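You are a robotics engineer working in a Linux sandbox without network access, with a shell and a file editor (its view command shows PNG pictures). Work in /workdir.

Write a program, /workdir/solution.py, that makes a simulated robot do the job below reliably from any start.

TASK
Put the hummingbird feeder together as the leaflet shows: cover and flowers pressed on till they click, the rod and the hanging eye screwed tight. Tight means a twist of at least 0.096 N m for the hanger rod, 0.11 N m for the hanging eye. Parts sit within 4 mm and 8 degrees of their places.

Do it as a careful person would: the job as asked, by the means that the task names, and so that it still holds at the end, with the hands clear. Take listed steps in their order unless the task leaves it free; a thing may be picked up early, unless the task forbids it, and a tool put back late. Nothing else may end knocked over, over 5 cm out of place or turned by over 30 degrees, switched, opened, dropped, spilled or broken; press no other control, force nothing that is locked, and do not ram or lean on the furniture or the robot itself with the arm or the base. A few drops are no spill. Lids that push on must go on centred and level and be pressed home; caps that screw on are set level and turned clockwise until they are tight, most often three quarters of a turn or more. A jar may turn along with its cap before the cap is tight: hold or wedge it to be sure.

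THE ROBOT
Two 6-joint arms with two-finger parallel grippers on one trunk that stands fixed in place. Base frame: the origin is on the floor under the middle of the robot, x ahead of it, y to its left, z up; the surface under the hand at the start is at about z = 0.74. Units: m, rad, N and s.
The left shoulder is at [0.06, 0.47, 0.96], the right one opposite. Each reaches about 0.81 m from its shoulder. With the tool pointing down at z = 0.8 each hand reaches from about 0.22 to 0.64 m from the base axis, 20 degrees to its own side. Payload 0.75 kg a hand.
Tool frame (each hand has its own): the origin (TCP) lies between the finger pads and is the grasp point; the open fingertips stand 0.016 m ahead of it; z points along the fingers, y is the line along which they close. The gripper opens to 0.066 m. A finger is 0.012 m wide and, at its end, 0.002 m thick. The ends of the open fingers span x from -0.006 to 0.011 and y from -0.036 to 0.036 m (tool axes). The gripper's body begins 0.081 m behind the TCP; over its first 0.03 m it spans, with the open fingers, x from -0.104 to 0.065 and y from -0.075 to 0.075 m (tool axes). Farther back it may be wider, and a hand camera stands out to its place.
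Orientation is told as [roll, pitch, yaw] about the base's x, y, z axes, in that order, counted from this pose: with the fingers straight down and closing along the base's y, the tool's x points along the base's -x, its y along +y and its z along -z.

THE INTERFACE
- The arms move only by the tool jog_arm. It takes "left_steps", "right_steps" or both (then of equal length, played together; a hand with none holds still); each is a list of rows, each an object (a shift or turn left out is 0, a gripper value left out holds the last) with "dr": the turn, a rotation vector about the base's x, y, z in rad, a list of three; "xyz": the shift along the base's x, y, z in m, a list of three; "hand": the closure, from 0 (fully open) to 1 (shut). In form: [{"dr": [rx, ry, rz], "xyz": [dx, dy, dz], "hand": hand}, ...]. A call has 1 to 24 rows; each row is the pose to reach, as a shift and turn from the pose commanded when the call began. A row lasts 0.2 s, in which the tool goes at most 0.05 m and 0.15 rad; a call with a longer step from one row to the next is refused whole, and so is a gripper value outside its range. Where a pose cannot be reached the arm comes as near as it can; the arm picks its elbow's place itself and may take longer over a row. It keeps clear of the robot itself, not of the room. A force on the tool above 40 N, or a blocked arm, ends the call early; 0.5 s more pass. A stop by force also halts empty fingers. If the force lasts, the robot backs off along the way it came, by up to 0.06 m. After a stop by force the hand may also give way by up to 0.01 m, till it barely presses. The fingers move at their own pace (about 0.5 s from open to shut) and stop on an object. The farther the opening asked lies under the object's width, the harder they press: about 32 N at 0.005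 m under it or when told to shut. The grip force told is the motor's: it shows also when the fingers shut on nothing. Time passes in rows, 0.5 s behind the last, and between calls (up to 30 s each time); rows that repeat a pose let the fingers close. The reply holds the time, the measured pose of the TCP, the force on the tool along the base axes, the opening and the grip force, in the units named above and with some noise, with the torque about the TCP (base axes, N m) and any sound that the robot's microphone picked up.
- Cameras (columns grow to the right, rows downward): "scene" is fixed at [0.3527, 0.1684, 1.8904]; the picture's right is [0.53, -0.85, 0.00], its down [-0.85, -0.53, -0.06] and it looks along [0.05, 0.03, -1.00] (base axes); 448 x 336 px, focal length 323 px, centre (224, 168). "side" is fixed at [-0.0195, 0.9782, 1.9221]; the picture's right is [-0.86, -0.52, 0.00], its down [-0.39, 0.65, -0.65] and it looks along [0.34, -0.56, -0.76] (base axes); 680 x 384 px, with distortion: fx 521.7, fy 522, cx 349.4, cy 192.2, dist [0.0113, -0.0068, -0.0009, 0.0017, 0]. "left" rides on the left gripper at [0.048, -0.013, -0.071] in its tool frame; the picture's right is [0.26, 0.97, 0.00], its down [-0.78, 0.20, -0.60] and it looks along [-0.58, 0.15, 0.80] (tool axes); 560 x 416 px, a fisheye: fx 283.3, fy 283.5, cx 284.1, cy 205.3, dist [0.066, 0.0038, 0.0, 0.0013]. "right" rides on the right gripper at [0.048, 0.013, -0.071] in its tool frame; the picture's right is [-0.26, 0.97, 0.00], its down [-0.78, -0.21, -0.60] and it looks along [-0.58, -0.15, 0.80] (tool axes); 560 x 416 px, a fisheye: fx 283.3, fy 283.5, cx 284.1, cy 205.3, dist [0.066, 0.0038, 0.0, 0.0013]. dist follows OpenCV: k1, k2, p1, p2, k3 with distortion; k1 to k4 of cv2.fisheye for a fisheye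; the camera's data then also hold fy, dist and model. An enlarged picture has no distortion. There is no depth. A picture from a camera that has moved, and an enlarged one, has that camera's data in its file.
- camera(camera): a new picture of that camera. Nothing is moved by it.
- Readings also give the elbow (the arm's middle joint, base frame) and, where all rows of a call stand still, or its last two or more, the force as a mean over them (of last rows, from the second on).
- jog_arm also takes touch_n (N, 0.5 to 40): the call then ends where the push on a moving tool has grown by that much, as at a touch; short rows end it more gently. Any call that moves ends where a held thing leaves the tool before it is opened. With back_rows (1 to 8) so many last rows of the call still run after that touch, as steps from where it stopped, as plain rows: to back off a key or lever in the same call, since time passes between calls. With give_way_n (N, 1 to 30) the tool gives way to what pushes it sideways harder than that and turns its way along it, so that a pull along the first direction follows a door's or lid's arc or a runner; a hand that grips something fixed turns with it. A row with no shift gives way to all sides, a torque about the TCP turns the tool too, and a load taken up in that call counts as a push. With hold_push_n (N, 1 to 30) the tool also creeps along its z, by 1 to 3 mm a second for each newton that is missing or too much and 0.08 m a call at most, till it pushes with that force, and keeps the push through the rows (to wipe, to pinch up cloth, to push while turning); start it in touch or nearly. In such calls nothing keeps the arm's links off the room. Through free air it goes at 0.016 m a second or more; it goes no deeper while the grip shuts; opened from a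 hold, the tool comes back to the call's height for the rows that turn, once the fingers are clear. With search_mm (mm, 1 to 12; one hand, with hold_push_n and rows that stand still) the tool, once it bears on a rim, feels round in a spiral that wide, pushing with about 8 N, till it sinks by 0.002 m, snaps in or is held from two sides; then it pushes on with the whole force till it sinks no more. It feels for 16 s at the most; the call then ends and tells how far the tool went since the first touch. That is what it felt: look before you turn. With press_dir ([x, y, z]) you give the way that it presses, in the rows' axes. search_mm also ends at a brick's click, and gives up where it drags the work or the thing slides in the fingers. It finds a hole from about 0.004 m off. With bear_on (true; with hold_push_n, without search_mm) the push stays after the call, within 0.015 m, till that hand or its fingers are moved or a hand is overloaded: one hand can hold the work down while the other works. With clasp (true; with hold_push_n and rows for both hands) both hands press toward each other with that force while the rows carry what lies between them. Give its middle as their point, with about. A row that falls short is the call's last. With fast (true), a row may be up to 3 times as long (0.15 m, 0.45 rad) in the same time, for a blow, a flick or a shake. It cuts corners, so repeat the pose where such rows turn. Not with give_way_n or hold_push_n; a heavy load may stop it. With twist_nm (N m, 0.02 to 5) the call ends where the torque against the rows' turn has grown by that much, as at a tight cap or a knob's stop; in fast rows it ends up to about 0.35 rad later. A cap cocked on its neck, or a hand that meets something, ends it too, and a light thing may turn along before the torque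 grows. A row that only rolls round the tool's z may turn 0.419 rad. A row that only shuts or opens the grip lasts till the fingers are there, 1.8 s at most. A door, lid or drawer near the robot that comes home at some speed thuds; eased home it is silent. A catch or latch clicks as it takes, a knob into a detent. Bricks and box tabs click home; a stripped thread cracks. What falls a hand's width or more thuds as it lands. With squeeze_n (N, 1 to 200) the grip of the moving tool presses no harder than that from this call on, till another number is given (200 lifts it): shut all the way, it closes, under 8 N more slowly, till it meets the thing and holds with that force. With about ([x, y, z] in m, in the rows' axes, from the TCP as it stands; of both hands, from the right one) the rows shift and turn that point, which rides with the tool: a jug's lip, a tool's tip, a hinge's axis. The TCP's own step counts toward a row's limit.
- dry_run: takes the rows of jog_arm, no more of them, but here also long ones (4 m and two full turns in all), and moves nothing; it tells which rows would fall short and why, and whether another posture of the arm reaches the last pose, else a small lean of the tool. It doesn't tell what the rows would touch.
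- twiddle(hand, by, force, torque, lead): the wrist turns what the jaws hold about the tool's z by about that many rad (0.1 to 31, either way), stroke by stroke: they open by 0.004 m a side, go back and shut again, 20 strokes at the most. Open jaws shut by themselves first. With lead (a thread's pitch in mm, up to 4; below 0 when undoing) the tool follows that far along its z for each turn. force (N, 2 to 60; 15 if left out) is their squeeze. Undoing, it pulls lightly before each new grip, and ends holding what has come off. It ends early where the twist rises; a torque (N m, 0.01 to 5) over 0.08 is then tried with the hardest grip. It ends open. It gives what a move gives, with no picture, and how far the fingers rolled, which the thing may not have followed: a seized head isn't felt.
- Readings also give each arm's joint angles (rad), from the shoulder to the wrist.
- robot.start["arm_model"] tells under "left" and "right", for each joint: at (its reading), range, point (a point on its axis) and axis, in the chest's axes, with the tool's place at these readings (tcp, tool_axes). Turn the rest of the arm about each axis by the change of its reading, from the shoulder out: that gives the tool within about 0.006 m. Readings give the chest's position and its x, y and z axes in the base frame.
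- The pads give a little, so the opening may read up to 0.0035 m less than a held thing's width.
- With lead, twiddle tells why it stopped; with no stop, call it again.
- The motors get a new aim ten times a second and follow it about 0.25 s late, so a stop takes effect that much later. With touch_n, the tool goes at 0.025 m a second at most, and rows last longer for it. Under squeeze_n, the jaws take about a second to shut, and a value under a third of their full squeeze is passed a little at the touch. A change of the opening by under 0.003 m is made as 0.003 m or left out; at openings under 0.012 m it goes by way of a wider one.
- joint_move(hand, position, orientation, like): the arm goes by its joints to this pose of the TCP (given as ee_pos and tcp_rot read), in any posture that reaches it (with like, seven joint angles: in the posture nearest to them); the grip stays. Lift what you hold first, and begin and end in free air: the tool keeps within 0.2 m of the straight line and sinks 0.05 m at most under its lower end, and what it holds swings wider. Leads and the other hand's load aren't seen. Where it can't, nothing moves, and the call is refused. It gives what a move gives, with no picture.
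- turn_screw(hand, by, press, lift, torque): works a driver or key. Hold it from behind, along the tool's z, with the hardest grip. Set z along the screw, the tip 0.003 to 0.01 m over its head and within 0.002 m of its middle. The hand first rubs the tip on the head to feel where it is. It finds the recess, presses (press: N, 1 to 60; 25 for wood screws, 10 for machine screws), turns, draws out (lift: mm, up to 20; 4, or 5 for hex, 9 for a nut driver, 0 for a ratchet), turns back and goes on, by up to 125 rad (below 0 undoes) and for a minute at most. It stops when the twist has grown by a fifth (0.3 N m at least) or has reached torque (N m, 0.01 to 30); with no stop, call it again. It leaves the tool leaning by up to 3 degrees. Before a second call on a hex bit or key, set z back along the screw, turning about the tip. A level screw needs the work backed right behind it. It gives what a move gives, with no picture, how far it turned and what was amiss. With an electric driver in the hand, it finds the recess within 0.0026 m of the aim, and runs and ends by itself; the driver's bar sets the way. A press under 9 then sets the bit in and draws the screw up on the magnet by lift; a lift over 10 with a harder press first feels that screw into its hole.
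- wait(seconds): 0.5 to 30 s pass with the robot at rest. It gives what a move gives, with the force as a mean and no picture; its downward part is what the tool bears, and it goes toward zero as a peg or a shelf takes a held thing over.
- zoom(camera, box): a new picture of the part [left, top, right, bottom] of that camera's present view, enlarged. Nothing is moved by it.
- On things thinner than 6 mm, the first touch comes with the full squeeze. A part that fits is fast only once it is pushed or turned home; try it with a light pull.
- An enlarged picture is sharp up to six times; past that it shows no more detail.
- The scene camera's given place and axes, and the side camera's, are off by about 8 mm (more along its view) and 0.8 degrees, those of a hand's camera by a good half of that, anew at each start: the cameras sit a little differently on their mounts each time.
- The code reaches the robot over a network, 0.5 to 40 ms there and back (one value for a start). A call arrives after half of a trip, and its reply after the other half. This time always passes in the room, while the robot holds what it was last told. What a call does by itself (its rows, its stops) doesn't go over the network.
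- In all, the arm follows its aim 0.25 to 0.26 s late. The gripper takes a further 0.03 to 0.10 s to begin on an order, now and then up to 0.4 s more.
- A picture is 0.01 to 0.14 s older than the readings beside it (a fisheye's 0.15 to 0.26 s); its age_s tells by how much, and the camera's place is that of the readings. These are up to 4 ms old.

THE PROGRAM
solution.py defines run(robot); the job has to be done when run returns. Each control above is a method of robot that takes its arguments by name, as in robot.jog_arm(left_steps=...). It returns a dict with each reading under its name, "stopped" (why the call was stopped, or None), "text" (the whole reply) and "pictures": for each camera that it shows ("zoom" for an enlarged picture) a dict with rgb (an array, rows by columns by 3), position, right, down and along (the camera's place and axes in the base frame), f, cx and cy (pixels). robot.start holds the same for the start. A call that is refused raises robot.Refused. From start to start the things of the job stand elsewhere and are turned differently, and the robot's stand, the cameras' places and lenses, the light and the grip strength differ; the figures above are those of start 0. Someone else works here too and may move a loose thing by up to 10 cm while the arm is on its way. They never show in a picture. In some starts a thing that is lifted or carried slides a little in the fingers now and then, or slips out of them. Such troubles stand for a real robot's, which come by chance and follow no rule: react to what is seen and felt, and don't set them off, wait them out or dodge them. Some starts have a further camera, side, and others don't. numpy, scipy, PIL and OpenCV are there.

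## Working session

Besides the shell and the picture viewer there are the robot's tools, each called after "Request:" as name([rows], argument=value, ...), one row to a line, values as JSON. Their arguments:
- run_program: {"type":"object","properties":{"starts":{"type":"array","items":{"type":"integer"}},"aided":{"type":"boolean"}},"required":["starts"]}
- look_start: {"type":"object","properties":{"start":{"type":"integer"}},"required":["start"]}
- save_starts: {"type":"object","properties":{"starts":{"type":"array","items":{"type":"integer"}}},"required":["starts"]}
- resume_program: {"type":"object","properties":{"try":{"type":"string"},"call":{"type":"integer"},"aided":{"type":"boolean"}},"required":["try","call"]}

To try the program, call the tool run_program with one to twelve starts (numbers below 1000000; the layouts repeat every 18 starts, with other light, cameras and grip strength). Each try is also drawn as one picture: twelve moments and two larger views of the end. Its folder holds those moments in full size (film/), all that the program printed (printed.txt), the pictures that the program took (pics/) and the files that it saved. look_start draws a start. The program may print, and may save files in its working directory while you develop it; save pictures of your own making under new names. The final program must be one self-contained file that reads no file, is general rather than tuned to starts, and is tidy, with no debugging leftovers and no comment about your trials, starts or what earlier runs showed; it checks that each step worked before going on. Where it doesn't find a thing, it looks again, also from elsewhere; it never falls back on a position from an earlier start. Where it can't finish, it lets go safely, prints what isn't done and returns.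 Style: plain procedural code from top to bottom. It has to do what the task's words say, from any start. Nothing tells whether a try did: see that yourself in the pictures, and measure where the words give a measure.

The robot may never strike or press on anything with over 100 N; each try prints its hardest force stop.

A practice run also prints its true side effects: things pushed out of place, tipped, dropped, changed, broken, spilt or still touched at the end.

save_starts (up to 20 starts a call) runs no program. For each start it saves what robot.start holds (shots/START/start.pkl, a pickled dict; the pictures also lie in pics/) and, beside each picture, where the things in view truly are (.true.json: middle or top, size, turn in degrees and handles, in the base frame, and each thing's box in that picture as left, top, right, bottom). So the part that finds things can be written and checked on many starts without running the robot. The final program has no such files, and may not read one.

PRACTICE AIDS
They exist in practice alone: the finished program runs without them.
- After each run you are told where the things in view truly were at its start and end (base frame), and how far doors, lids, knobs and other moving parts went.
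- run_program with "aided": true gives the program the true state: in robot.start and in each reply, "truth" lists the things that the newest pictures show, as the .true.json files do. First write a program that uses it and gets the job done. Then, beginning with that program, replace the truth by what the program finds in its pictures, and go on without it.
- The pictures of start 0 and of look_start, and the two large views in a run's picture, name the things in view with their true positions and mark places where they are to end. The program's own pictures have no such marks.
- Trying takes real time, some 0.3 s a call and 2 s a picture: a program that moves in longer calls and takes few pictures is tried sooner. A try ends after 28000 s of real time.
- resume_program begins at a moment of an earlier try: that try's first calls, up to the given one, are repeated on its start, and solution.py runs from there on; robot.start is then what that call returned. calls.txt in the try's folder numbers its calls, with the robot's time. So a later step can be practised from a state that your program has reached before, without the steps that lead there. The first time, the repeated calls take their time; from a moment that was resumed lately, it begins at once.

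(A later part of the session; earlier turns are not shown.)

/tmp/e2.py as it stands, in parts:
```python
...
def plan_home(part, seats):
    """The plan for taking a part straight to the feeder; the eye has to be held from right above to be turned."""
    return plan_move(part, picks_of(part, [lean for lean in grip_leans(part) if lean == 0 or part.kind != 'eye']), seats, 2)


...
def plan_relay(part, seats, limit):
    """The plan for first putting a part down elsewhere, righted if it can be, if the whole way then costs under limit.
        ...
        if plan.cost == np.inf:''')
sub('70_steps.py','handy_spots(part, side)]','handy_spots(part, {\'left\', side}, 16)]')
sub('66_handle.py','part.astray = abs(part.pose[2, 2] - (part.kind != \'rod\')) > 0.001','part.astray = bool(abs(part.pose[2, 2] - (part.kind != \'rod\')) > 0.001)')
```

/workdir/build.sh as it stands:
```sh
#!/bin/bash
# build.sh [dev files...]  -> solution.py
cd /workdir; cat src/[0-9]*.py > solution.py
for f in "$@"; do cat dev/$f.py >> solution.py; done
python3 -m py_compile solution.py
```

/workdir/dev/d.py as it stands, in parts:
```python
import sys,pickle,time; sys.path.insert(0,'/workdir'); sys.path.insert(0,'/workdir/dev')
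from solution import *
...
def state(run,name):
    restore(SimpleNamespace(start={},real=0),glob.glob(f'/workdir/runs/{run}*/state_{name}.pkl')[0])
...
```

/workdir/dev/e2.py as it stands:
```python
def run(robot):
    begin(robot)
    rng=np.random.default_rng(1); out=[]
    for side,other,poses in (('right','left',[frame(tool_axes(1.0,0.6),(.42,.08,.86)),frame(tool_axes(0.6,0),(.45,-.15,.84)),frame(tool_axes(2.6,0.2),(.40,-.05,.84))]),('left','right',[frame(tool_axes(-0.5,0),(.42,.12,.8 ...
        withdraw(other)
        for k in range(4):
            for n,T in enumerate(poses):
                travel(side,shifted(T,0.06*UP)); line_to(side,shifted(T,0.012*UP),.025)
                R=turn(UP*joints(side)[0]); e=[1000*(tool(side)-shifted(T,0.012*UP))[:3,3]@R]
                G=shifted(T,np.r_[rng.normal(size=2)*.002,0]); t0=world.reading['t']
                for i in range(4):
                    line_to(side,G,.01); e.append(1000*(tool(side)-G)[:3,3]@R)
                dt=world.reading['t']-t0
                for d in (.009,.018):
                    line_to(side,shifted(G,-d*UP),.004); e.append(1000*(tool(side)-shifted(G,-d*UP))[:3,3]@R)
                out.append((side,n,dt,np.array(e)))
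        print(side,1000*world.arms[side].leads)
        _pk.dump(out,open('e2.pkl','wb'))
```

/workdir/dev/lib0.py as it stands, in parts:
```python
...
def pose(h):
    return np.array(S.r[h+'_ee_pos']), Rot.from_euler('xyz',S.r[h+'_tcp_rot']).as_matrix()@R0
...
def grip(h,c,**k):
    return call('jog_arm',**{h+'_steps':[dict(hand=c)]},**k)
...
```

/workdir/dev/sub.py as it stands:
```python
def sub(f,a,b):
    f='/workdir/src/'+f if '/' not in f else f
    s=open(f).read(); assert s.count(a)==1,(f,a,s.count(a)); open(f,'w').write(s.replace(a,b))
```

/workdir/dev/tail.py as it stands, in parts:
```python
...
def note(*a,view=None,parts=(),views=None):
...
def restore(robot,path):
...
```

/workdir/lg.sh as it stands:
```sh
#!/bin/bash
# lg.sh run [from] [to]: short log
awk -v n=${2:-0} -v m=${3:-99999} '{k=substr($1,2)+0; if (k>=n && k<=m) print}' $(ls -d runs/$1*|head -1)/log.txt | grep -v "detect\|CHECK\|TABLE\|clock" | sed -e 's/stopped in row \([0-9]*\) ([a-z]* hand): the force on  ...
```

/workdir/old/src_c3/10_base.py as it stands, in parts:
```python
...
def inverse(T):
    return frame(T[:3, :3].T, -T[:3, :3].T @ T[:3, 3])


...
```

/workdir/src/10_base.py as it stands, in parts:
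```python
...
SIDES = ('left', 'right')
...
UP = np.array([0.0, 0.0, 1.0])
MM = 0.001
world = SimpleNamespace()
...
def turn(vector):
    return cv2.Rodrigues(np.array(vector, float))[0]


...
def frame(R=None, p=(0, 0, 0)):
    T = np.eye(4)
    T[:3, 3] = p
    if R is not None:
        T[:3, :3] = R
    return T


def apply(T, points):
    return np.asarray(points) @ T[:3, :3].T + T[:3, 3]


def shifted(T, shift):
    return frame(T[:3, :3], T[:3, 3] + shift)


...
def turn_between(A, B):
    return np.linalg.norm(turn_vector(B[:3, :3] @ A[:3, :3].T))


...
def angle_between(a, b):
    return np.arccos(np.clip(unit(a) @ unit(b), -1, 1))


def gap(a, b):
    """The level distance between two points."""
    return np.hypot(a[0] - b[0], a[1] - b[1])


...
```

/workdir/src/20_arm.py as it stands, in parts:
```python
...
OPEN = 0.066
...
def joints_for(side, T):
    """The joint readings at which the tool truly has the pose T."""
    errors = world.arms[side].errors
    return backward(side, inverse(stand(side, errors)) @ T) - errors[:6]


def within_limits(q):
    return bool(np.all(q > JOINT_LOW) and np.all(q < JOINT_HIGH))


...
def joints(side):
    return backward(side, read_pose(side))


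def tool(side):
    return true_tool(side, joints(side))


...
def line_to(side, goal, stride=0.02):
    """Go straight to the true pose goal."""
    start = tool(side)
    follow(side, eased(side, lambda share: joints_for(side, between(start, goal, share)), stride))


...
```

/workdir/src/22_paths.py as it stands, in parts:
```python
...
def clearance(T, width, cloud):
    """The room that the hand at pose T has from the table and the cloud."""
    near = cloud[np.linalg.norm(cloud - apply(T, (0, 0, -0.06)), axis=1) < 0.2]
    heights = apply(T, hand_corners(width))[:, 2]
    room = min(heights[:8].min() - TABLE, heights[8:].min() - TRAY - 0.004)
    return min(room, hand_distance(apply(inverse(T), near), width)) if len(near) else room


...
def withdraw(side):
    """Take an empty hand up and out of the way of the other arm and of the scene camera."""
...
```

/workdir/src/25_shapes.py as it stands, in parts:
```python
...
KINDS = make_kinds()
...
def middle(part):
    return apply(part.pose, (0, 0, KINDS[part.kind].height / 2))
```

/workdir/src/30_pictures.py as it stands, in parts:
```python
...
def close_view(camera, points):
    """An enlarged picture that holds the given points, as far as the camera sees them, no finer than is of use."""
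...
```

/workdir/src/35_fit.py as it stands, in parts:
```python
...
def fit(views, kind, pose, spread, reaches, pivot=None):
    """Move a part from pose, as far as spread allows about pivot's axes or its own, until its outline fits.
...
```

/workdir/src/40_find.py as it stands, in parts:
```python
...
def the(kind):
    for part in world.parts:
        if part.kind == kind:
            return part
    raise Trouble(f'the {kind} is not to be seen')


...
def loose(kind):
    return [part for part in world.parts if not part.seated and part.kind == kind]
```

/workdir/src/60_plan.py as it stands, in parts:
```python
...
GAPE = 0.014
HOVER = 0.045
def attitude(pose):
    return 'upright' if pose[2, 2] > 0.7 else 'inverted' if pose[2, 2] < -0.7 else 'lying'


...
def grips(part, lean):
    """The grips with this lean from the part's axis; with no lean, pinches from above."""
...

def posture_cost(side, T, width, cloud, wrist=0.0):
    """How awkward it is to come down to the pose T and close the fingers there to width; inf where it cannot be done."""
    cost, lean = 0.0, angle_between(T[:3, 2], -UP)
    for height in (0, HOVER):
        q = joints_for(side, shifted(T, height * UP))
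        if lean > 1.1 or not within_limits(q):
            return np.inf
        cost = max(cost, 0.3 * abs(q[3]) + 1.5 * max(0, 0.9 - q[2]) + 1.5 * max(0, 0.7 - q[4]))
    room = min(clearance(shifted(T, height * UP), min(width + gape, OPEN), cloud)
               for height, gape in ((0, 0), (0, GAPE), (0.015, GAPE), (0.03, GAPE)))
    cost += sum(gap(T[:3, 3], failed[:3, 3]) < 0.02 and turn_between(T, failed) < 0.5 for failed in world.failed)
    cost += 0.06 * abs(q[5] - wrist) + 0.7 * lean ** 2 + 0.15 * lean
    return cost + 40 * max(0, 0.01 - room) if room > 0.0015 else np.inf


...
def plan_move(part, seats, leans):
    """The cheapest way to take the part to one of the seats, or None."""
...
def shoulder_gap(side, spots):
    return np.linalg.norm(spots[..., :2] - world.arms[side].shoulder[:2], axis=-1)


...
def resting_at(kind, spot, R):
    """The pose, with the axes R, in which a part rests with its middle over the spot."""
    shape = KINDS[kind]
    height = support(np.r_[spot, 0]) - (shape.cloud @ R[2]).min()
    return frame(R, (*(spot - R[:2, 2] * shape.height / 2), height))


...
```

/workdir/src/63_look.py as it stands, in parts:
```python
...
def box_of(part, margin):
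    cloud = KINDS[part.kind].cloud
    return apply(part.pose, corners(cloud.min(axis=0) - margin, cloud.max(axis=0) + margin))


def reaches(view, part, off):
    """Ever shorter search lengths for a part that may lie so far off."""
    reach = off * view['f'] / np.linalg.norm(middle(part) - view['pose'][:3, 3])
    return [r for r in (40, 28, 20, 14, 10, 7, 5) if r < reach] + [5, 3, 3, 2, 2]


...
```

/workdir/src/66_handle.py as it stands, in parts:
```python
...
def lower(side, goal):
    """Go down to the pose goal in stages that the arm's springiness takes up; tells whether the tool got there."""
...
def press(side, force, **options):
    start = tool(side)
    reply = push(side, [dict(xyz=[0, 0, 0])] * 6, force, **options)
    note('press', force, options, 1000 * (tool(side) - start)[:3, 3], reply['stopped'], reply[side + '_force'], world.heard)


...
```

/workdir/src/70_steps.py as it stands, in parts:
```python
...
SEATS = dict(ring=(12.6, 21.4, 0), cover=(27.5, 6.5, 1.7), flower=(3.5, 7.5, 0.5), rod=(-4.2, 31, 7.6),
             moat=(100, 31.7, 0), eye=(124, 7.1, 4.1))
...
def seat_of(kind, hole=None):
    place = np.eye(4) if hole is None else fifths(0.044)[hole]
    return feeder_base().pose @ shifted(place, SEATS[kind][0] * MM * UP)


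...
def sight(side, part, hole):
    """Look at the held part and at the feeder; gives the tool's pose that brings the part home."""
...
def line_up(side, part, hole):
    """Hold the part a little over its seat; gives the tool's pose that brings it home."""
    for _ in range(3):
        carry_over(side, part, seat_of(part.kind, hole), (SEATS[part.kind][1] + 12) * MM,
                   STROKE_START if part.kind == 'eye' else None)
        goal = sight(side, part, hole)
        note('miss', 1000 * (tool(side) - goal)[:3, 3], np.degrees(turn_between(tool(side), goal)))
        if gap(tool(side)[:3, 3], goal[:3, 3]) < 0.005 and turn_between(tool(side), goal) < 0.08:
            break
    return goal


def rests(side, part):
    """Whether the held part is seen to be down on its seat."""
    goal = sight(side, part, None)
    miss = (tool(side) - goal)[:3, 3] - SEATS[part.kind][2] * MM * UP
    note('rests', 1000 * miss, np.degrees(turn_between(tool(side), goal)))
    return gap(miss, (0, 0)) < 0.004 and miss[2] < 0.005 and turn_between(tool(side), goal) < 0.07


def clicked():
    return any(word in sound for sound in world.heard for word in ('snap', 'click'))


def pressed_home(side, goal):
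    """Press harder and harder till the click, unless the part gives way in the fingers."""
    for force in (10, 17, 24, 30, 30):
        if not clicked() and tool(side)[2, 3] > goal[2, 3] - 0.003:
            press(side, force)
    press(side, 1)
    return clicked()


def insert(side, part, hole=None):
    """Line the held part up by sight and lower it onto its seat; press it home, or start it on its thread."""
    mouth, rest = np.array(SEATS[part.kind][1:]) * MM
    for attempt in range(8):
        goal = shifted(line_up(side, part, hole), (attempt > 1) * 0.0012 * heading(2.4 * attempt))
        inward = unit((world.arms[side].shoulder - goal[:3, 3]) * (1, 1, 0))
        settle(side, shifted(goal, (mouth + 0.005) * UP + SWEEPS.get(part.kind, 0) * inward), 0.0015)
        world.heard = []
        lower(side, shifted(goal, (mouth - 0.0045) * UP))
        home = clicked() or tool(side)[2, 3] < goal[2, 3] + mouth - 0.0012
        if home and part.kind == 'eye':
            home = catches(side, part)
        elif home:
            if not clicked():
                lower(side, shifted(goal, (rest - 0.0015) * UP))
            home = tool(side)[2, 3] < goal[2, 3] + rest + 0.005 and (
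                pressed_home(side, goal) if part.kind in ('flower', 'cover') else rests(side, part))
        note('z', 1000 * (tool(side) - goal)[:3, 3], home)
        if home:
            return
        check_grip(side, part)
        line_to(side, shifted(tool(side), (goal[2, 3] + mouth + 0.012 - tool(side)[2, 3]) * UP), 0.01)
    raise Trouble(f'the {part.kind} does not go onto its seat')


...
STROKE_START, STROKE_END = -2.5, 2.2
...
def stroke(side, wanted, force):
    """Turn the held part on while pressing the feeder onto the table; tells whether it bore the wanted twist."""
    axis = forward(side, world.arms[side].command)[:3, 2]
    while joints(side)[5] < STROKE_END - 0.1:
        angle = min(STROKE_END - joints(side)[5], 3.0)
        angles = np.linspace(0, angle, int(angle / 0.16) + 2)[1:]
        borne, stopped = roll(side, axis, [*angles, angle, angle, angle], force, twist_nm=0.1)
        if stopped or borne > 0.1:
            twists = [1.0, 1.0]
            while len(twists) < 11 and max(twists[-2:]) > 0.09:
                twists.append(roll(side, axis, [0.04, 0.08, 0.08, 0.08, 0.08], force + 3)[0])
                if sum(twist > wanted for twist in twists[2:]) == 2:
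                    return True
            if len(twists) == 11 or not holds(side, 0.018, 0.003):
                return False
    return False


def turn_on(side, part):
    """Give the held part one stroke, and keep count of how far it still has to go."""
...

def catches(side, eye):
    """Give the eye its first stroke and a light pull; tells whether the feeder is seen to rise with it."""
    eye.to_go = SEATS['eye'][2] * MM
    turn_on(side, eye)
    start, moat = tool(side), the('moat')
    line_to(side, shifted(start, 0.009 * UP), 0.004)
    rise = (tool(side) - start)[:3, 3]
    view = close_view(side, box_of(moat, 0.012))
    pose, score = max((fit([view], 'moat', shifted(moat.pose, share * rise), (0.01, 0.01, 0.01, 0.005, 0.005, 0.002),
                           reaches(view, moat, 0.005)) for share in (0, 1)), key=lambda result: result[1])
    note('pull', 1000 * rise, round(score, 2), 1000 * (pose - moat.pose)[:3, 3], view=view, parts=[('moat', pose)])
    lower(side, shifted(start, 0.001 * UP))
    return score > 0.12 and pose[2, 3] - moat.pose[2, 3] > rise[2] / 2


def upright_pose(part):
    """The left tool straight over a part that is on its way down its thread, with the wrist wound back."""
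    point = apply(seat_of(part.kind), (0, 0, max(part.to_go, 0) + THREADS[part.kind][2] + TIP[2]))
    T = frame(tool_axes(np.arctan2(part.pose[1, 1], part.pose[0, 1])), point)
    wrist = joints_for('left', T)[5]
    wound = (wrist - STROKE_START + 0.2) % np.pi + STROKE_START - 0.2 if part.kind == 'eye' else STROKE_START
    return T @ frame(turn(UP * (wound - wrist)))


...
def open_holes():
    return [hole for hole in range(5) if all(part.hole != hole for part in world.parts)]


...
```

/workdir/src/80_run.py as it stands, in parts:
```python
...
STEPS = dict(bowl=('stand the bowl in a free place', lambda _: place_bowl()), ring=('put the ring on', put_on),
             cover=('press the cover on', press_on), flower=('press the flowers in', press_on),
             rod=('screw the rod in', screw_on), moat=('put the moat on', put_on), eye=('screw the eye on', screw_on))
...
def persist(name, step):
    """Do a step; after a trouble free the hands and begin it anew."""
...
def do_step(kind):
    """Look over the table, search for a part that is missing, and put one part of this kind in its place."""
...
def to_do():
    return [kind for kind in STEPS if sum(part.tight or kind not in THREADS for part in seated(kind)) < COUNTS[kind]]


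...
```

```bash
cd /workdir; sed -i "s/sub('70_steps.py','handy/sub('80_run.py','handy/" /tmp/e2.py; python3 /tmp/e2.py; grep -n "free_spots\|plan_move(" src/*.py; cat > /tmp/z.py <<'EOF'
import glob,re
for d in sorted(glob.glob('runs/04[56]*')):
    L=open(d+'/log.txt').read().splitlines(); kind=None
    for i,l in enumerate(L):
        w=l.split()
        if len(w)<2: continue
        if w[1]=='TAKE': kind=w[2]
        if w[1]=='miss' and kind=='flower' and L[i+1].split()[1]=='lower':
            out=''; j=i+1
            while L[j].split()[1] in('lower','press'):
                t=L[j].split()[1]; v=[float(x) for x in re.findall(r'-?\d+\.?\d*',L[j].split(t)[1].split('None')[0] if t=='press' else L[j].split(t)[1])]
                out+=f' L{v[3]:.1f}/{v[6]:.0f}' if t=='lower' else f' p{v[0]:.0f}:{v[3]:.1f}'+('*' if 'heard' in L[j] else '')
                j+=1
            if 'p' in out or out.count('L')>1: print(d[6:8]+d[-1],w[0],out,L[j].split()[-1])
EOF
python3 /tmp/z.py
```

```text
src/60_plan.py:111:def plan_move(part, picks, seats, care=1):
src/60_plan.py:124:    return plan_move(part, picks_of(part, [lean for lean in grip_leans(part) if lean == 0 or part.kind != 'eye']), seats, 2)
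src/60_plan.py:129:def free_spots(part, room, inland, apart):
src/60_plan.py:169:    spots = free_spots(part, radius + 0.008, radius + 0.035, radius + 0.03)
src/60_plan.py:187:            plan = plan_move(part, picks, {0: resting_at(part.kind, spot, axes)})
src/70_steps.py:233:        spots = free_spots(bowl, room, room + 0.05, apart)
src/70_steps.py:241:        plan = plan_move(bowl, picks_of(bowl, grip_leans(bowl)), {0: resting_at('bowl', site, np.eye(3))})
452 [273]  L5.1/4 p10:-2.7* True
452 [313]  L4.5/5 L7.6/16 False
452 [320]  L2.9/14 p10:1.5* True
452 [361]  L-0.6/3 L-0.5/3 L0.4/4 True
452 [399]  L3.1/6 p10:-3.8 p10:-0.5 p17:-0.3 p24:-0.7 p30:-1.8 p30:-2.3 p1:0.9 False
452 [462]  L4.7/8 p10:-3.5* True
455 [267]  L0.6/3 L0.7/2 L2.0/6 p10:-1.7* p1:0.3* True
455 [306]  L0.1/2 L1.1/4 p10:-1.5* p1:0.1* True
455 [343]  L4.9/4 L8.2/9 False
455 [350]  L-1.6/2 L1.5/4 p10:-1.4* p1:0.2* True
455 [392]  L5.1/5 p10:-1.7 p10:-0.0 p17:-0.1 p24:-0.1 p30:-0.1 p30:-0.0 p1:0.3 False
462 [317]  L-1.4/2 L0.6/8 p1:0.4* True
462 [363]  L-0.0/3 L1.5/2 p10:-1.7* p1:0.0* True
462 [403]  L-0.1/2 L3.1/6 L6.9/14 False
462 [411]  L0.4/4 L4.2/17 p10:0.1 p17:-0.1 p24:-0.3 p30:-8.9 p1:0.4 False
462 [426]  L1.0/2 L0.4/2 L2.1/4 p10:-14.0 p1:-0.1 False
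462 [444]  L-0.9/3 L-0.1/3 p10:-15.0 p1:0.4 False
462 [457]  L-0.3/1 L0.4/2 L-0.5/2 p10:-17.1 p1:-2.5 False
462 [481]  L0.1/2 L-0.9/3 p10:-18.7 p1:-4.1 False
462 [497]  L0.8/1 L0.9/2 p10:-14.8 p1:-4.1 False
462 [506]  L1.2/2 L-0.5/3 p10:-17.6 p1:-4.4 False
462 [650]  L0.1/3 L1.6/4 p10:-1.1* p1:0.2* True
462 [687]  L2.0/1 L0.1/4 p10:-1.6* p1:0.2* True
462 [734]  L0.6/4 L3.4/14 p10:-0.2 p17:-2.3 p24:-0.2 p30:-0.5 p30:-0.3 p1:-1.0 False
462 [751]  L0.7/4 L3.6/8 p10:-1.4 p17:-0.1 p24:-0.2 p30:-3.2 p30:-0.0 p1:0.3 False
462 [768]  L1.5/1 L0.3/2 p10:-2.6 p1:0.5 False
462 [784]  L0.5/2 L-0.5/3 p10:-4.7 p1:0.1 False
462 [890]  L-0.4/2 L1.5/7 p10:-1.0* p1:-0.2* True
465 [263]  L-0.0/1 L0.7/1 L0.7/8 p1:0.0* True
465 [307]  L-1.1/3 L0.3/2 p10:-0.7 p17:-0.5 p24:-1.7 p1:0.2 False
465 [322]  L-1.1/2 L2.0/5 p10:-0.4 p17:-0.4 p24:-0.7 p30:-4.8 p1:1.4 False
465 [338]  L-0.4/3 L1.8/3 p10:-2.4 p17:-0.4 p24:-0.5 p30:-5.7 p1:0.3 False
465 [366]  L-0.6/2 L0.6/2 p10:-1.5 p17:-0.4 p24:-0.3 p30:-0.5 p1:-0.7 False
465 [382]  L-0.5/3 L-0.6/1 p10:-2.5 p1:-0.2 False
465 [391]  L-0.4/2 L-0.2/3 p10:-0.2 p17:-0.3 p24:-0.6 p30:-1.9 p1:0.6 False
465 [411]  L-0.2/2 L0.6/2 p10:-0.4 p17:-0.4 p24:-0.9 p30:-1.1 p1:0.5 False
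465 [436]  L-0.7/2 L0.9/3 p10:-0.4 p17:-0.3 p24:-1.9 p30:-2.0 p1:1.5 False
465 [495]  L3.0/4 L2.6/7 p10:-1.2 p17:-1.1* p1:0.2* True
465 [533]  L-1.7/3 L-0.2/2 p10:-1.9* p1:0.2* True
465 [639]  L1.3/3 L2.0/5 p10:-1.1* p1:0.1* True
465 [748]  L0.5/1 L3.9/6 p10:-1.4* p1:0.2* True
466 [293]  L0.8/3 L1.7/7 p10:-1.3* p1:0.2* True
466 [374]  L0.9/2 L1.9/2 p10:-1.6* p1:0.3* True
466 [411]  L-0.6/2 L0.7/8 p1:-0.1* True
466 [446]  L0.5/2 L1.2/7 p10:-1.0* p1:0.0* True
466 [528]  L0.4/3 L2.1/5 p10:-1.3* p1:0.2* True
```

```bash
cd /workdir; cat > /tmp/e.py <<'EOF'
import sys; sys.path.insert(0,'/workdir/dev')
from sub import sub
sub('70_steps.py','''def rests(side, part):''','''def rests(side, part, hole):''')
sub('70_steps.py','''    goal = sight(side, part, None)
''','''    goal = sight(side, part, hole)
''')
sub('70_steps.py','''def pressed_home(side, goal):
    """Press harder and harder till the click, unless the part gives way in the fingers."""
    for force in (10, 17, 24, 30, 30):
        if not clicked() and tool(side)[2, 3] > goal[2, 3] - 0.003:
            press(side, force)
    press(side, 1)
''','''def pressed_home(side, part, hole):
    """Press harder and harder till the click, as long as the part is seen to rest on its seat."""
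    for force in (10, 17, 24, 30, 30):
        if clicked() or force > 10 and not rests(side, part, hole):
            break
        press(side, force)
    press(side, 1)
''')
sub('70_steps.py','''            home = tool(side)[2, 3] < goal[2, 3] + rest + 0.005 and (
                pressed_home(side, goal) if part.kind in ('flower', 'cover') else rests(side, part))
''','''            finish = pressed_home if part.kind in ('flower', 'cover') else rests
            home = tool(side)[2, 3] < goal[2, 3] + rest + 0.005 and finish(side, part, hole)
''')
EOF
python3 /tmp/e.py; ./build.sh tail full; cat > dev/p9.py <<'EOF'
from d import *
for run,st in (('046_start2','10'),('046_start5','10'),('046_start6','10'),('046_start6','09'),('046_start2','05'),('046_start5','06')):
    state(run,st); world.inland=world.room*0+.2
    kind=to_do()[0]; t=time.time()
    holes=open_holes() if kind=='flower' else [None]
    seats={h:seat_of(kind,h) for h in holes}
    for part in loose(kind):
        plan=plan_home(part,seats); r=plan_relay(part,seats,plan.cost-.5)
        print(run,kind,middle(part)[:2],round(plan.cost,2),r and (round(r.cost,2),r.side,round(np.degrees(r.lean)),r.place[:2,3]),round(time.time()-t,1),end=' ')
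        if r: part.pose=r.place; p=plan_home(part,seats); print('then',round(p.cost,2),getattr(p,'lean',0),end='')
        print()
EOF
cd dev; python3 p9.py
```

```text
046_start2 eye [ 0.4221 -0.2186] inf (np.float64(0.35), 'right', 0, array([ 0.35, -0.02])) 4.3 then 0.73 0.0
046_start5 eye [ 0.422  -0.2932] inf (np.float64(0.43), 'right', 0, array([ 0.35, -0.02])) 5.4 then 0.7 0.0
046_start6 eye [ 0.484  -0.2301] inf (np.float64(0.64), 'right', -10, array([0.4 , 0.02])) 3.1 then 0.82 0.0
046_start6 moat [ 0.6393 -0.2345] 4.87 (np.float64(1.37), 'right', 30, array([ 0.44, -0.05])) 28.6 then 0.62 0.3490658503988659
046_start2 flower [ 0.3636 -0.0939] 1.35 (np.float64(0.06), 'right', 0, array([ 0.38, -0.02])) 76.7 then 0.78 0.17453292519943295
046_start2 flower [ 0.3637 -0.1559] 2.06 (np.float64(0.1), 'right', 0, array([ 0.35, -0.07])) 162.0 then 1.16 0.17453292519943295
046_start2 flower [0.6378 0.0284] 4.22 (np.float64(3.06), 'left', 45, array([0.47, 0.56])) 262.7 then 0.51 0.0
046_start5 flower [ 0.3631 -0.1692] 2.88 (np.float64(0.05), 'right', 0, array([ 0.35, -0.02])) 46.4 then 0.51 0.0
046_start5 flower [ 0.3633 -0.231 ] 3.02 (np.float64(0.26), 'right', 0, array([ 0.43, -0.03])) 100.2 then 1.06 0.17453292519943295
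```

```bash
cd /workdir; cat > /tmp/e.py <<'EOF'
import sys; sys.path.insert(0,'/workdir/dev')
from sub import sub
s=open('/workdir/src/60_plan.py').read()
a=s.index('def posture_cost'); b=s.index('def picks_of')
s=s[:a]+'''def posture_cost(side, T, wrist):
    """How awkward it is for the arm to come down to the pose T; inf where it cannot."""
    cost, lean = 0.0, angle_between(T[:3, 2], -UP)
    for height in (0, HOVER):
        q = joints_for(side, shifted(T, height * UP))
        if lean > 1.1 or not within_limits(q):
            return np.inf
        cost = max(cost, 0.3 * abs(q[3]) + 1.5 * max(0, 0.9 - q[2]) + 1.5 * max(0, 0.7 - q[4]))
    cost += sum(gap(T[:3, 3], failed[:3, 3]) < 0.02 and turn_between(T, failed) < 0.5 for failed in world.failed)
    return cost + 0.06 * abs(q[5] - wrist) + 0.7 * lean ** 2 + 0.15 * lean


def crowding_cost(T, width, cloud):
    """How narrowly the hand clears the cloud as it comes down to T and closes to width; inf where it does not."""
    room = min(clearance(shifted(T, height * UP), min(width + gape, OPEN), cloud)
               for height, gape in ((0, 0), (0, GAPE), (0.015, GAPE), (0.03, GAPE)))
    return 40 * max(0, 0.01 - room) if room > 0.0015 else np.inf


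def cheapest(side, choices, cloud, wrist=0.0):
    """The cost and the name of the best of the choices, each a name, the tool's pose, a width and an own cost."""
    costs = [posture_cost(side, T, wrist) + own for _, T, _, own in choices]
    best = np.inf, None
    for k in np.argsort(costs):
        if costs[k] < best[0]:
            name, T, width, _ = choices[k]
            best = min(best, (costs[k] + crowding_cost(T, width, cloud), name), key=lambda choice: choice[0])
    return best


def best_pick(side, part, lean, cloud):
    return cheapest(side, [(grip, part.pose @ grip.pose, grip.width, grip.cost) for grip in grips(part, lean)], cloud)


def best_drop(side, kind, grip, seat, cloud, wrist):
    """The cost, and the part's pose, for setting it on a seat, turned there as suits the arm."""
    if attitude(seat) == 'lying' and kind != 'eye':
        spin = np.arctan2(seat[2, 1], seat[2, 0]) - np.arctan2(-grip.pose[1, 2], -grip.pose[0, 2])
        seat = seat @ frame(turn(UP * spin))
    centre = frame(None, apply(seat, (0, 0, KINDS[kind].height / 2)))
    poses = [centre @ frame(turn(UP * yaw)) @ inverse(centre) @ seat for yaw in np.radians(np.arange(0, 360, 12))]
    return cheapest(side, [(pose, pose @ grip.pose, grip.width - 0.002, 0) for pose in poses], cloud, wrist)


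'''+s[b:]
open('/workdir/src/60_plan.py','w').write(s)
EOF
python3 /tmp/e.py; ./build.sh tail full; cd dev; python3 p9.py | cut -c1-170
```

```text
046_start2 eye [ 0.4221 -0.2186] inf (np.float64(0.35), 'right', 0, array([ 0.35, -0.02])) 2.9 then 0.73 0.0
046_start5 eye [ 0.422  -0.2932] inf (np.float64(0.43), 'right', 0, array([ 0.35, -0.02])) 4.3 then 0.7 0.0
046_start6 eye [ 0.484  -0.2301] inf (np.float64(0.64), 'right', -10, array([0.4 , 0.02])) 1.9 then 0.82 0.0
046_start6 moat [ 0.6393 -0.2345] 4.87 (np.float64(1.37), 'right', 30, array([ 0.44, -0.05])) 12.1 then 0.62 0.3490658503988659
046_start2 flower [ 0.3636 -0.0939] 1.35 (np.float64(0.06), 'right', 0, array([ 0.38, -0.02])) 52.8 then 0.78 0.17453292519943295
046_start2 flower [ 0.3637 -0.1559] 2.06 (np.float64(0.1), 'right', 0, array([ 0.35, -0.07])) 108.2 then 1.16 0.17453292519943295
046_start2 flower [0.6378 0.0284] 4.22 (np.float64(3.06), 'left', 45, array([0.47, 0.56])) 166.6 then 0.51 0.0
046_start5 flower [ 0.3631 -0.1692] 2.88 (np.float64(0.05), 'right', 0, array([ 0.35, -0.02])) 22.8 then 0.51 0.0
046_start5 flower [ 0.3633 -0.231 ] 3.02 (np.float64(0.26), 'right', 0, array([ 0.43, -0.03])) 54.2 then 1.06 0.17453292519943295
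```

```bash
cd /workdir; cat > /tmp/e.py <<'EOF'
import sys; sys.path.insert(0,'/workdir/dev')
from sub import sub
sub('60_plan.py','''    start, best = part.pose, None
''','''    start, best, compared = part.pose, None, 0
''')
sub('60_plan.py','''            plan = plan_move(part, picks, {0: resting_at(part.kind, spot, axes)})
            if plan.cost + 0.3 < limit:
                part.pose = plan.place
                cost = plan.cost + min(plan_home(part, seats).cost, 10 + 10 * shoulder_gap('left', spot))
                part.pose = start
''','''            plan = plan_move(part, picks, {0: resting_at(part.kind, spot, axes)})
            if plan.cost + 0.6 < limit and compared < 5:
                part.pose = plan.place
                onward = plan_home(part, seats).cost
                part.pose, compared = start, compared + (onward < np.inf)
                cost = plan.cost + min(onward, 10 + 10 * shoulder_gap('left', spot))
''')
sub('70_steps.py','plan.cost - 0.5)','plan.cost - 0.7)')
EOF
python3 /tmp/e.py; grep -h "CHECKPOINT 10" runs/046*/log.txt
cat > dev/res.py <<'EOF'

def run(robot):
    import os
    restore(robot, open('/workdir/dev/resume.txt').read().strip())
    if not hasattr(world,'inland'): world.inland=world.room*0+.2
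    try:
        while to_do():
            kind = to_do()[0]
            note('STEP', kind)
            persist(STEPS[kind][0], lambda: do_step(kind))
    except Trouble as trouble:
        print('Giving up', trouble)
    for side in SIDES: withdraw(side)
EOF
echo /workdir/runs/046_start2/state_10.pkl > dev/resume.txt; ./build.sh tail full res
```

```text
[1103] CHECKPOINT 10
[949] CHECKPOINT 10
[783] CHECKPOINT 10
```

Request:
resume_program(try="046_start2", call=1103, aided=true)

```text
start 2: the program ran to its end; ended at 1954 s after 160 calls; force stops 0; side effects: none; picture: runs/047_start2/film.png
truly, at the start (base frame, m): nectar bowl middle [0.563, 0.173, 0.757], turned 16.0 degrees; perch ring middle [0.437, 0.47, 0.751], turned -91.0 degrees; ant moat middle [0.572, -0.296, 0.752], turned -68.0 degrees; feeder cover middle [0.537, -0.099, 0.757], turned 88.0 degrees; feeding flower middle [0.364, -0.03, 0.754], turned -90.0 degrees; feeding flower middle [0.364, -0.092, 0.754], turned -90.0 degrees; feeding flower middle [0.364, -0.154, 0.754], turned -90.0 degrees; feeding flower middle [0.638, 0.03, 0.75], turned -70.0 degrees; feeding flower middle [0.487, 0.038, 0.75], turned 134.0 degrees; hanger rod middle [0.606, 0.488, 0.753], turned 179.0 degrees; hanging eye middle [0.422, -0.217, 0.765], turned -90.0 degrees; cream parts tray middle [0.482, -0.125, 0.747], turned -90.0 degrees
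truly, at the end (base frame, m): nectar bowl middle [0.419, 0.175, 0.757], turned -54.0 degrees; perch ring middle [0.418, 0.175, 0.759], turned -148.0 degrees; ant moat middle [0.419, 0.175, 0.88], turned -111.0 degrees; feeder cover middle [0.419, 0.175, 0.781], turned 166.0 degrees; feeding flower middle [0.463, 0.178, 0.781], turned -74.0 degrees; feeding flower middle [0.43, 0.218, 0.781], turned -26.0 degrees; feeding flower middle [0.385, 0.147, 0.781], turned 93.0 degrees; feeding flower middle [0.382, 0.199, 0.781], turned 140.0 degrees; feeding flower middle [0.435, 0.134, 0.781], turned 141.0 degrees; hanger rod middle [0.419, 0.175, 0.832], turned -148.0 degrees; hanging eye middle [0.419, 0.175, 0.913], turned 85.0 degrees
truly, parts that move: trash can lid turns from 0 (shut) to 94 (open) degrees: -0 at the start, -0 to -0 on the way, -0 at the end
```

```bash
cd /workdir; cat runs/047*/printed.txt; ./lg.sh 047 | grep -v "^\[[0-9]*\] lower" | sed -e 's/ v[0-9_]*$//; s/np.float64//g' | cut -c1-125 | head -100
```

```text
[1103] STEP eye
[1114] feeder shift [0.85 0.32 0. ]
[1114] PLAN eye inf ((0.36), 'right', array([ 0.35, -0.02]))
[1114] TAKE eye right 0.0 [ 422.09 -218.81 765. ] upright
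[1118] locate eye 0.61 0.61 [-0.48 -0.35 0. ] [-0.05 0.12 -0.91]
[1124] grip [-0.4 -0.76 -0.22] 0.0168 0.0176
[1130] locate eye 0.49 0.49 [-0.64 -0.4 -1.03] [ 0.51 0.77 -0.66]
[1137] locate eye 0.67 0.67 [-0.45 0.2 0. ] [-0.05 0.14 0.19]
[1137] PLAN eye 0.7 left None
[1137] TAKE eye left 0.0 [350.7 -19.02 765. ] upright
[1145] locate eye 0.5 0.5 [0.13 0.34 0. ] [0.09 0.09 0.6 ]
[1150] grip [0.89 0.01 0.55] 0.017 0.0176
[1157] locate eye 0.34 0.34 [ 0.37 -0.14 0.41] [-0.9 -0.06 -0.87]
[1159] locate moat 0.2 0.2 [1.1 1.35 2.18] [ 0.03 -0. 0. ]
[1159] miss [-1.34 -0.31 16.7 ] 0.7290042090958139
[1162] roll 3.0 0.46 [417.96 168.26 915.01] 0.088 [2.5, -1.5, 8.6] 0.0168 None []
[1163] roll 1.74 2.2 [417.66 168.39 914.48] 0.073 [3.9, -3.4, 16.3] 0.0168 None []
[1163] STROKE False 3.3467906298700396
[1164] press 1 {} [-0.63 0.27 0.22] None [-5.5, 5.0, -0.6] []
[1167] pull [0.15 1.11 6.51] 0.38 [ 2.3 -0.05 9.69]
[1168] z [ 1.8 -2.01 2.85] True
[1178] locate cover 0.59 0.59 [ 2.52 -0.74 0.24] [0.2 0.06 0. ]
[1180] regrip [ 0.82 0.82 -0.97] 0.0168 [419.27 169.69]
[1181] roll 3.0 2.09 [417.98 170.69 912.9 ] 0.084 [-5.8, 2.4, 2.4] 0.0168 None []
[1182] roll 0.11 2.2 [418.29 170.61 912.78] 0.053 [-2.2, 0.5, 7.4] 0.0168 None []
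[1182] STROKE False 2.852584099734091
[1183] press 1 {} [-0.21 0.18 0.11] None [-4.4, 3.7, 1.7] []
[1190] locate cover 0.53 0.53 [-0.1 1.24 0.41] [-0.01 0. 0. ]
[1192] regrip [ 0.71 -0.24 -1.15] 0.0168 [419.17 170.92]
[1193] roll 3.0 2.06 [418.82 170.51 911.7 ] 0.075 [3.0, -4.4, 16.7] 0.0168 None []
[1194] roll 0.14 2.2 [418.51 170.9 911.81] 0.053 [-6.2, 4.3, 1.1] 0.0168 None []
[1194] STROKE False 2.3519450207926256
[1195] press 1 {} [ 0.1 -0.1 -0.1] None [0.5, -1.5, 8.3] []
[1202] locate cover 0.54 0.54 [ 0.5 -0.16 0.51] [-0.03 -0.08 0. ]
[1204] regrip [0.71 0.5 0.25] 0.0168 [419.67 170.77]
[1205] roll 3.0 2.05 [418.82 170.55 912.75] -0.011 [-7.1, 5.6, 2.0] 0.0168 None []
[1206] roll 0.15 2.2 [419.33 170.35 912.36] 0.041 [3.1, -3.0, 18.0] 0.0168 None []
[1206] STROKE False 1.8519126419490965
[1207] press 1 {} [-0.12 0.04 0.25] None [-8.1, 4.6, 1.3] []
[1214] locate cover 0.53 0.53 [ 0.7 -0.06 0.37] [-0.04 0.09 0. ]
[1216] regrip [ 0.52 0.3 -1.16] 0.0167 [420.37 170.71]
[1217] roll 3.0 2.06 [419.09 170.94 910.67] 0.046 [1.8, -3.8, 17.5] 0.0167 None []
[1218] roll 0.14 2.2 [418.88 171.21 910.79] -0.0 [-6.3, 4.9, 2.5] 0.0167 None []
[1218] STROKE False 1.3524733664110384
[1219] press 1 {} [0. 0. 0.] None [-5.6, 3.9, 3.2] []
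[1226] locate cover 0.53 0.53 [-0.17 0.89 0.43] [-0.06 -0.05 0. ]
[1228] regrip [-0.02 -0.42 -1.03] 0.0167 [420.2 171.6]
[1229] roll 3.0 2.05 [419.29 171.59 910.42] -0.007 [-2.9, 2.5, 3.3] 0.0165 None []
[1230] roll 0.15 2.2 [419.5 171.52 910.19] 0.038 [-3.0, 2.4, 7.0] 0.0165 None []
[1230] STROKE False 0.8520712756014125
[1231] press 1 {} [-0.21 0.19 0.1 ] None [-3.5, 1.7, 4.1] []
[1238] locate cover 0.53 0.53 [-0.49 0.14 0.52] [-0.08 -0.02 -0. ]
[1240] regrip [-0.24 -0.22 -0.78] 0.0165 [419.71 171.73]
[1241] roll 3.0 2.05 [419.29 171.74 909.86] 0.028 [-3.1, 3.3, 3.8] 0.0156 None []
[1242] roll 0.15 2.2 [419.11 171.68 909.54] 0.056 [6.2, -3.8, 17.5] 0.0156 None []
[1242] STROKE False 0.3514889915104089
[1243] press 1 {} [-0.83 0.24 0.15] None [-4.6, 4.7, 1.6] []
[1250] locate cover 0.54 0.54 [-0.93 0.41 0.58] [-0.08 -0.09 -0. ]
[1253] regrip [-0.11 0.24 -1.23] 0.0156 [418.78 172.14]
[1254] roll 3.0 0.48 [418.59 172.38 909.93] -0.164 [-1.6, 1.5, 0.4] 0.0156 TWIST []
[1255] roll 0.08 0.53 [418.92 172.32 909.7 ] 0.219 [4.2, -4.0, 12.2] 0.0156 None []
[1256] roll 0.08 0.61 [419.03 172.33 909.59] 0.27 [7.1, -5.0, 12.3] 0.0156 None []
[1256] STROKE True 0.10536661301112701
[1257] press 1 {} [-1.43 0.95 0.34] None [-2.7, 2.7, 0.0] []
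```

```bash
cd /workdir; cat > /tmp/e.py <<'EOF'
import sys; sys.path.insert(0,'/workdir/dev')
from sub import sub
s=open('/workdir/src/70_steps.py').read()
a=s.index('def catches'); b=s.index('def upright_pose')
s=s[:a]+'''def moat_seen(side, guesses):
    moat = the('moat')
    view = close_view(side, box_of(moat, 0.012))
    best = max((fit([view], 'moat', pose, (0.01, 0.01, 0.01, 0.005, 0.005, 0.002), reaches(view, moat, 0.005))
                for pose in guesses), key=lambda result: result[1])
    note('moat', round(best[1], 2), 1000 * (best[0] - moat.pose)[:3, 3], view=view, parts=[('moat', best[0])])
    return best


def catches(side, eye):
    """Give the eye its first stroke and a light pull; tells whether the feeder is seen to rise with it."""
    eye.to_go = SEATS['eye'][2] * MM
    turn_on(side, eye)
    start, before = tool(side), moat_seen(side, [the('moat').pose])[0]
    line_to(side, shifted(start, 0.009 * UP), 0.004)
    rise = (tool(side) - start)[:3, 3]
    after, score = moat_seen(side, [before, shifted(before, rise)])
    note('pull', 1000 * rise)
    lower(side, shifted(start, 0.001 * UP))
    return score > 0.12 and after[2, 3] - before[2, 3] > rise[2] / 2


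'''+s[b:]
open('/workdir/src/70_steps.py','w').write(s)
sub('70_steps.py','while joints(side)[5] < STROKE_END - 0.1:','while joints(side)[5] < STROKE_END - 0.3:')
EOF
python3 /tmp/e.py; ./build.sh tail full
```

```text
(no output)
```

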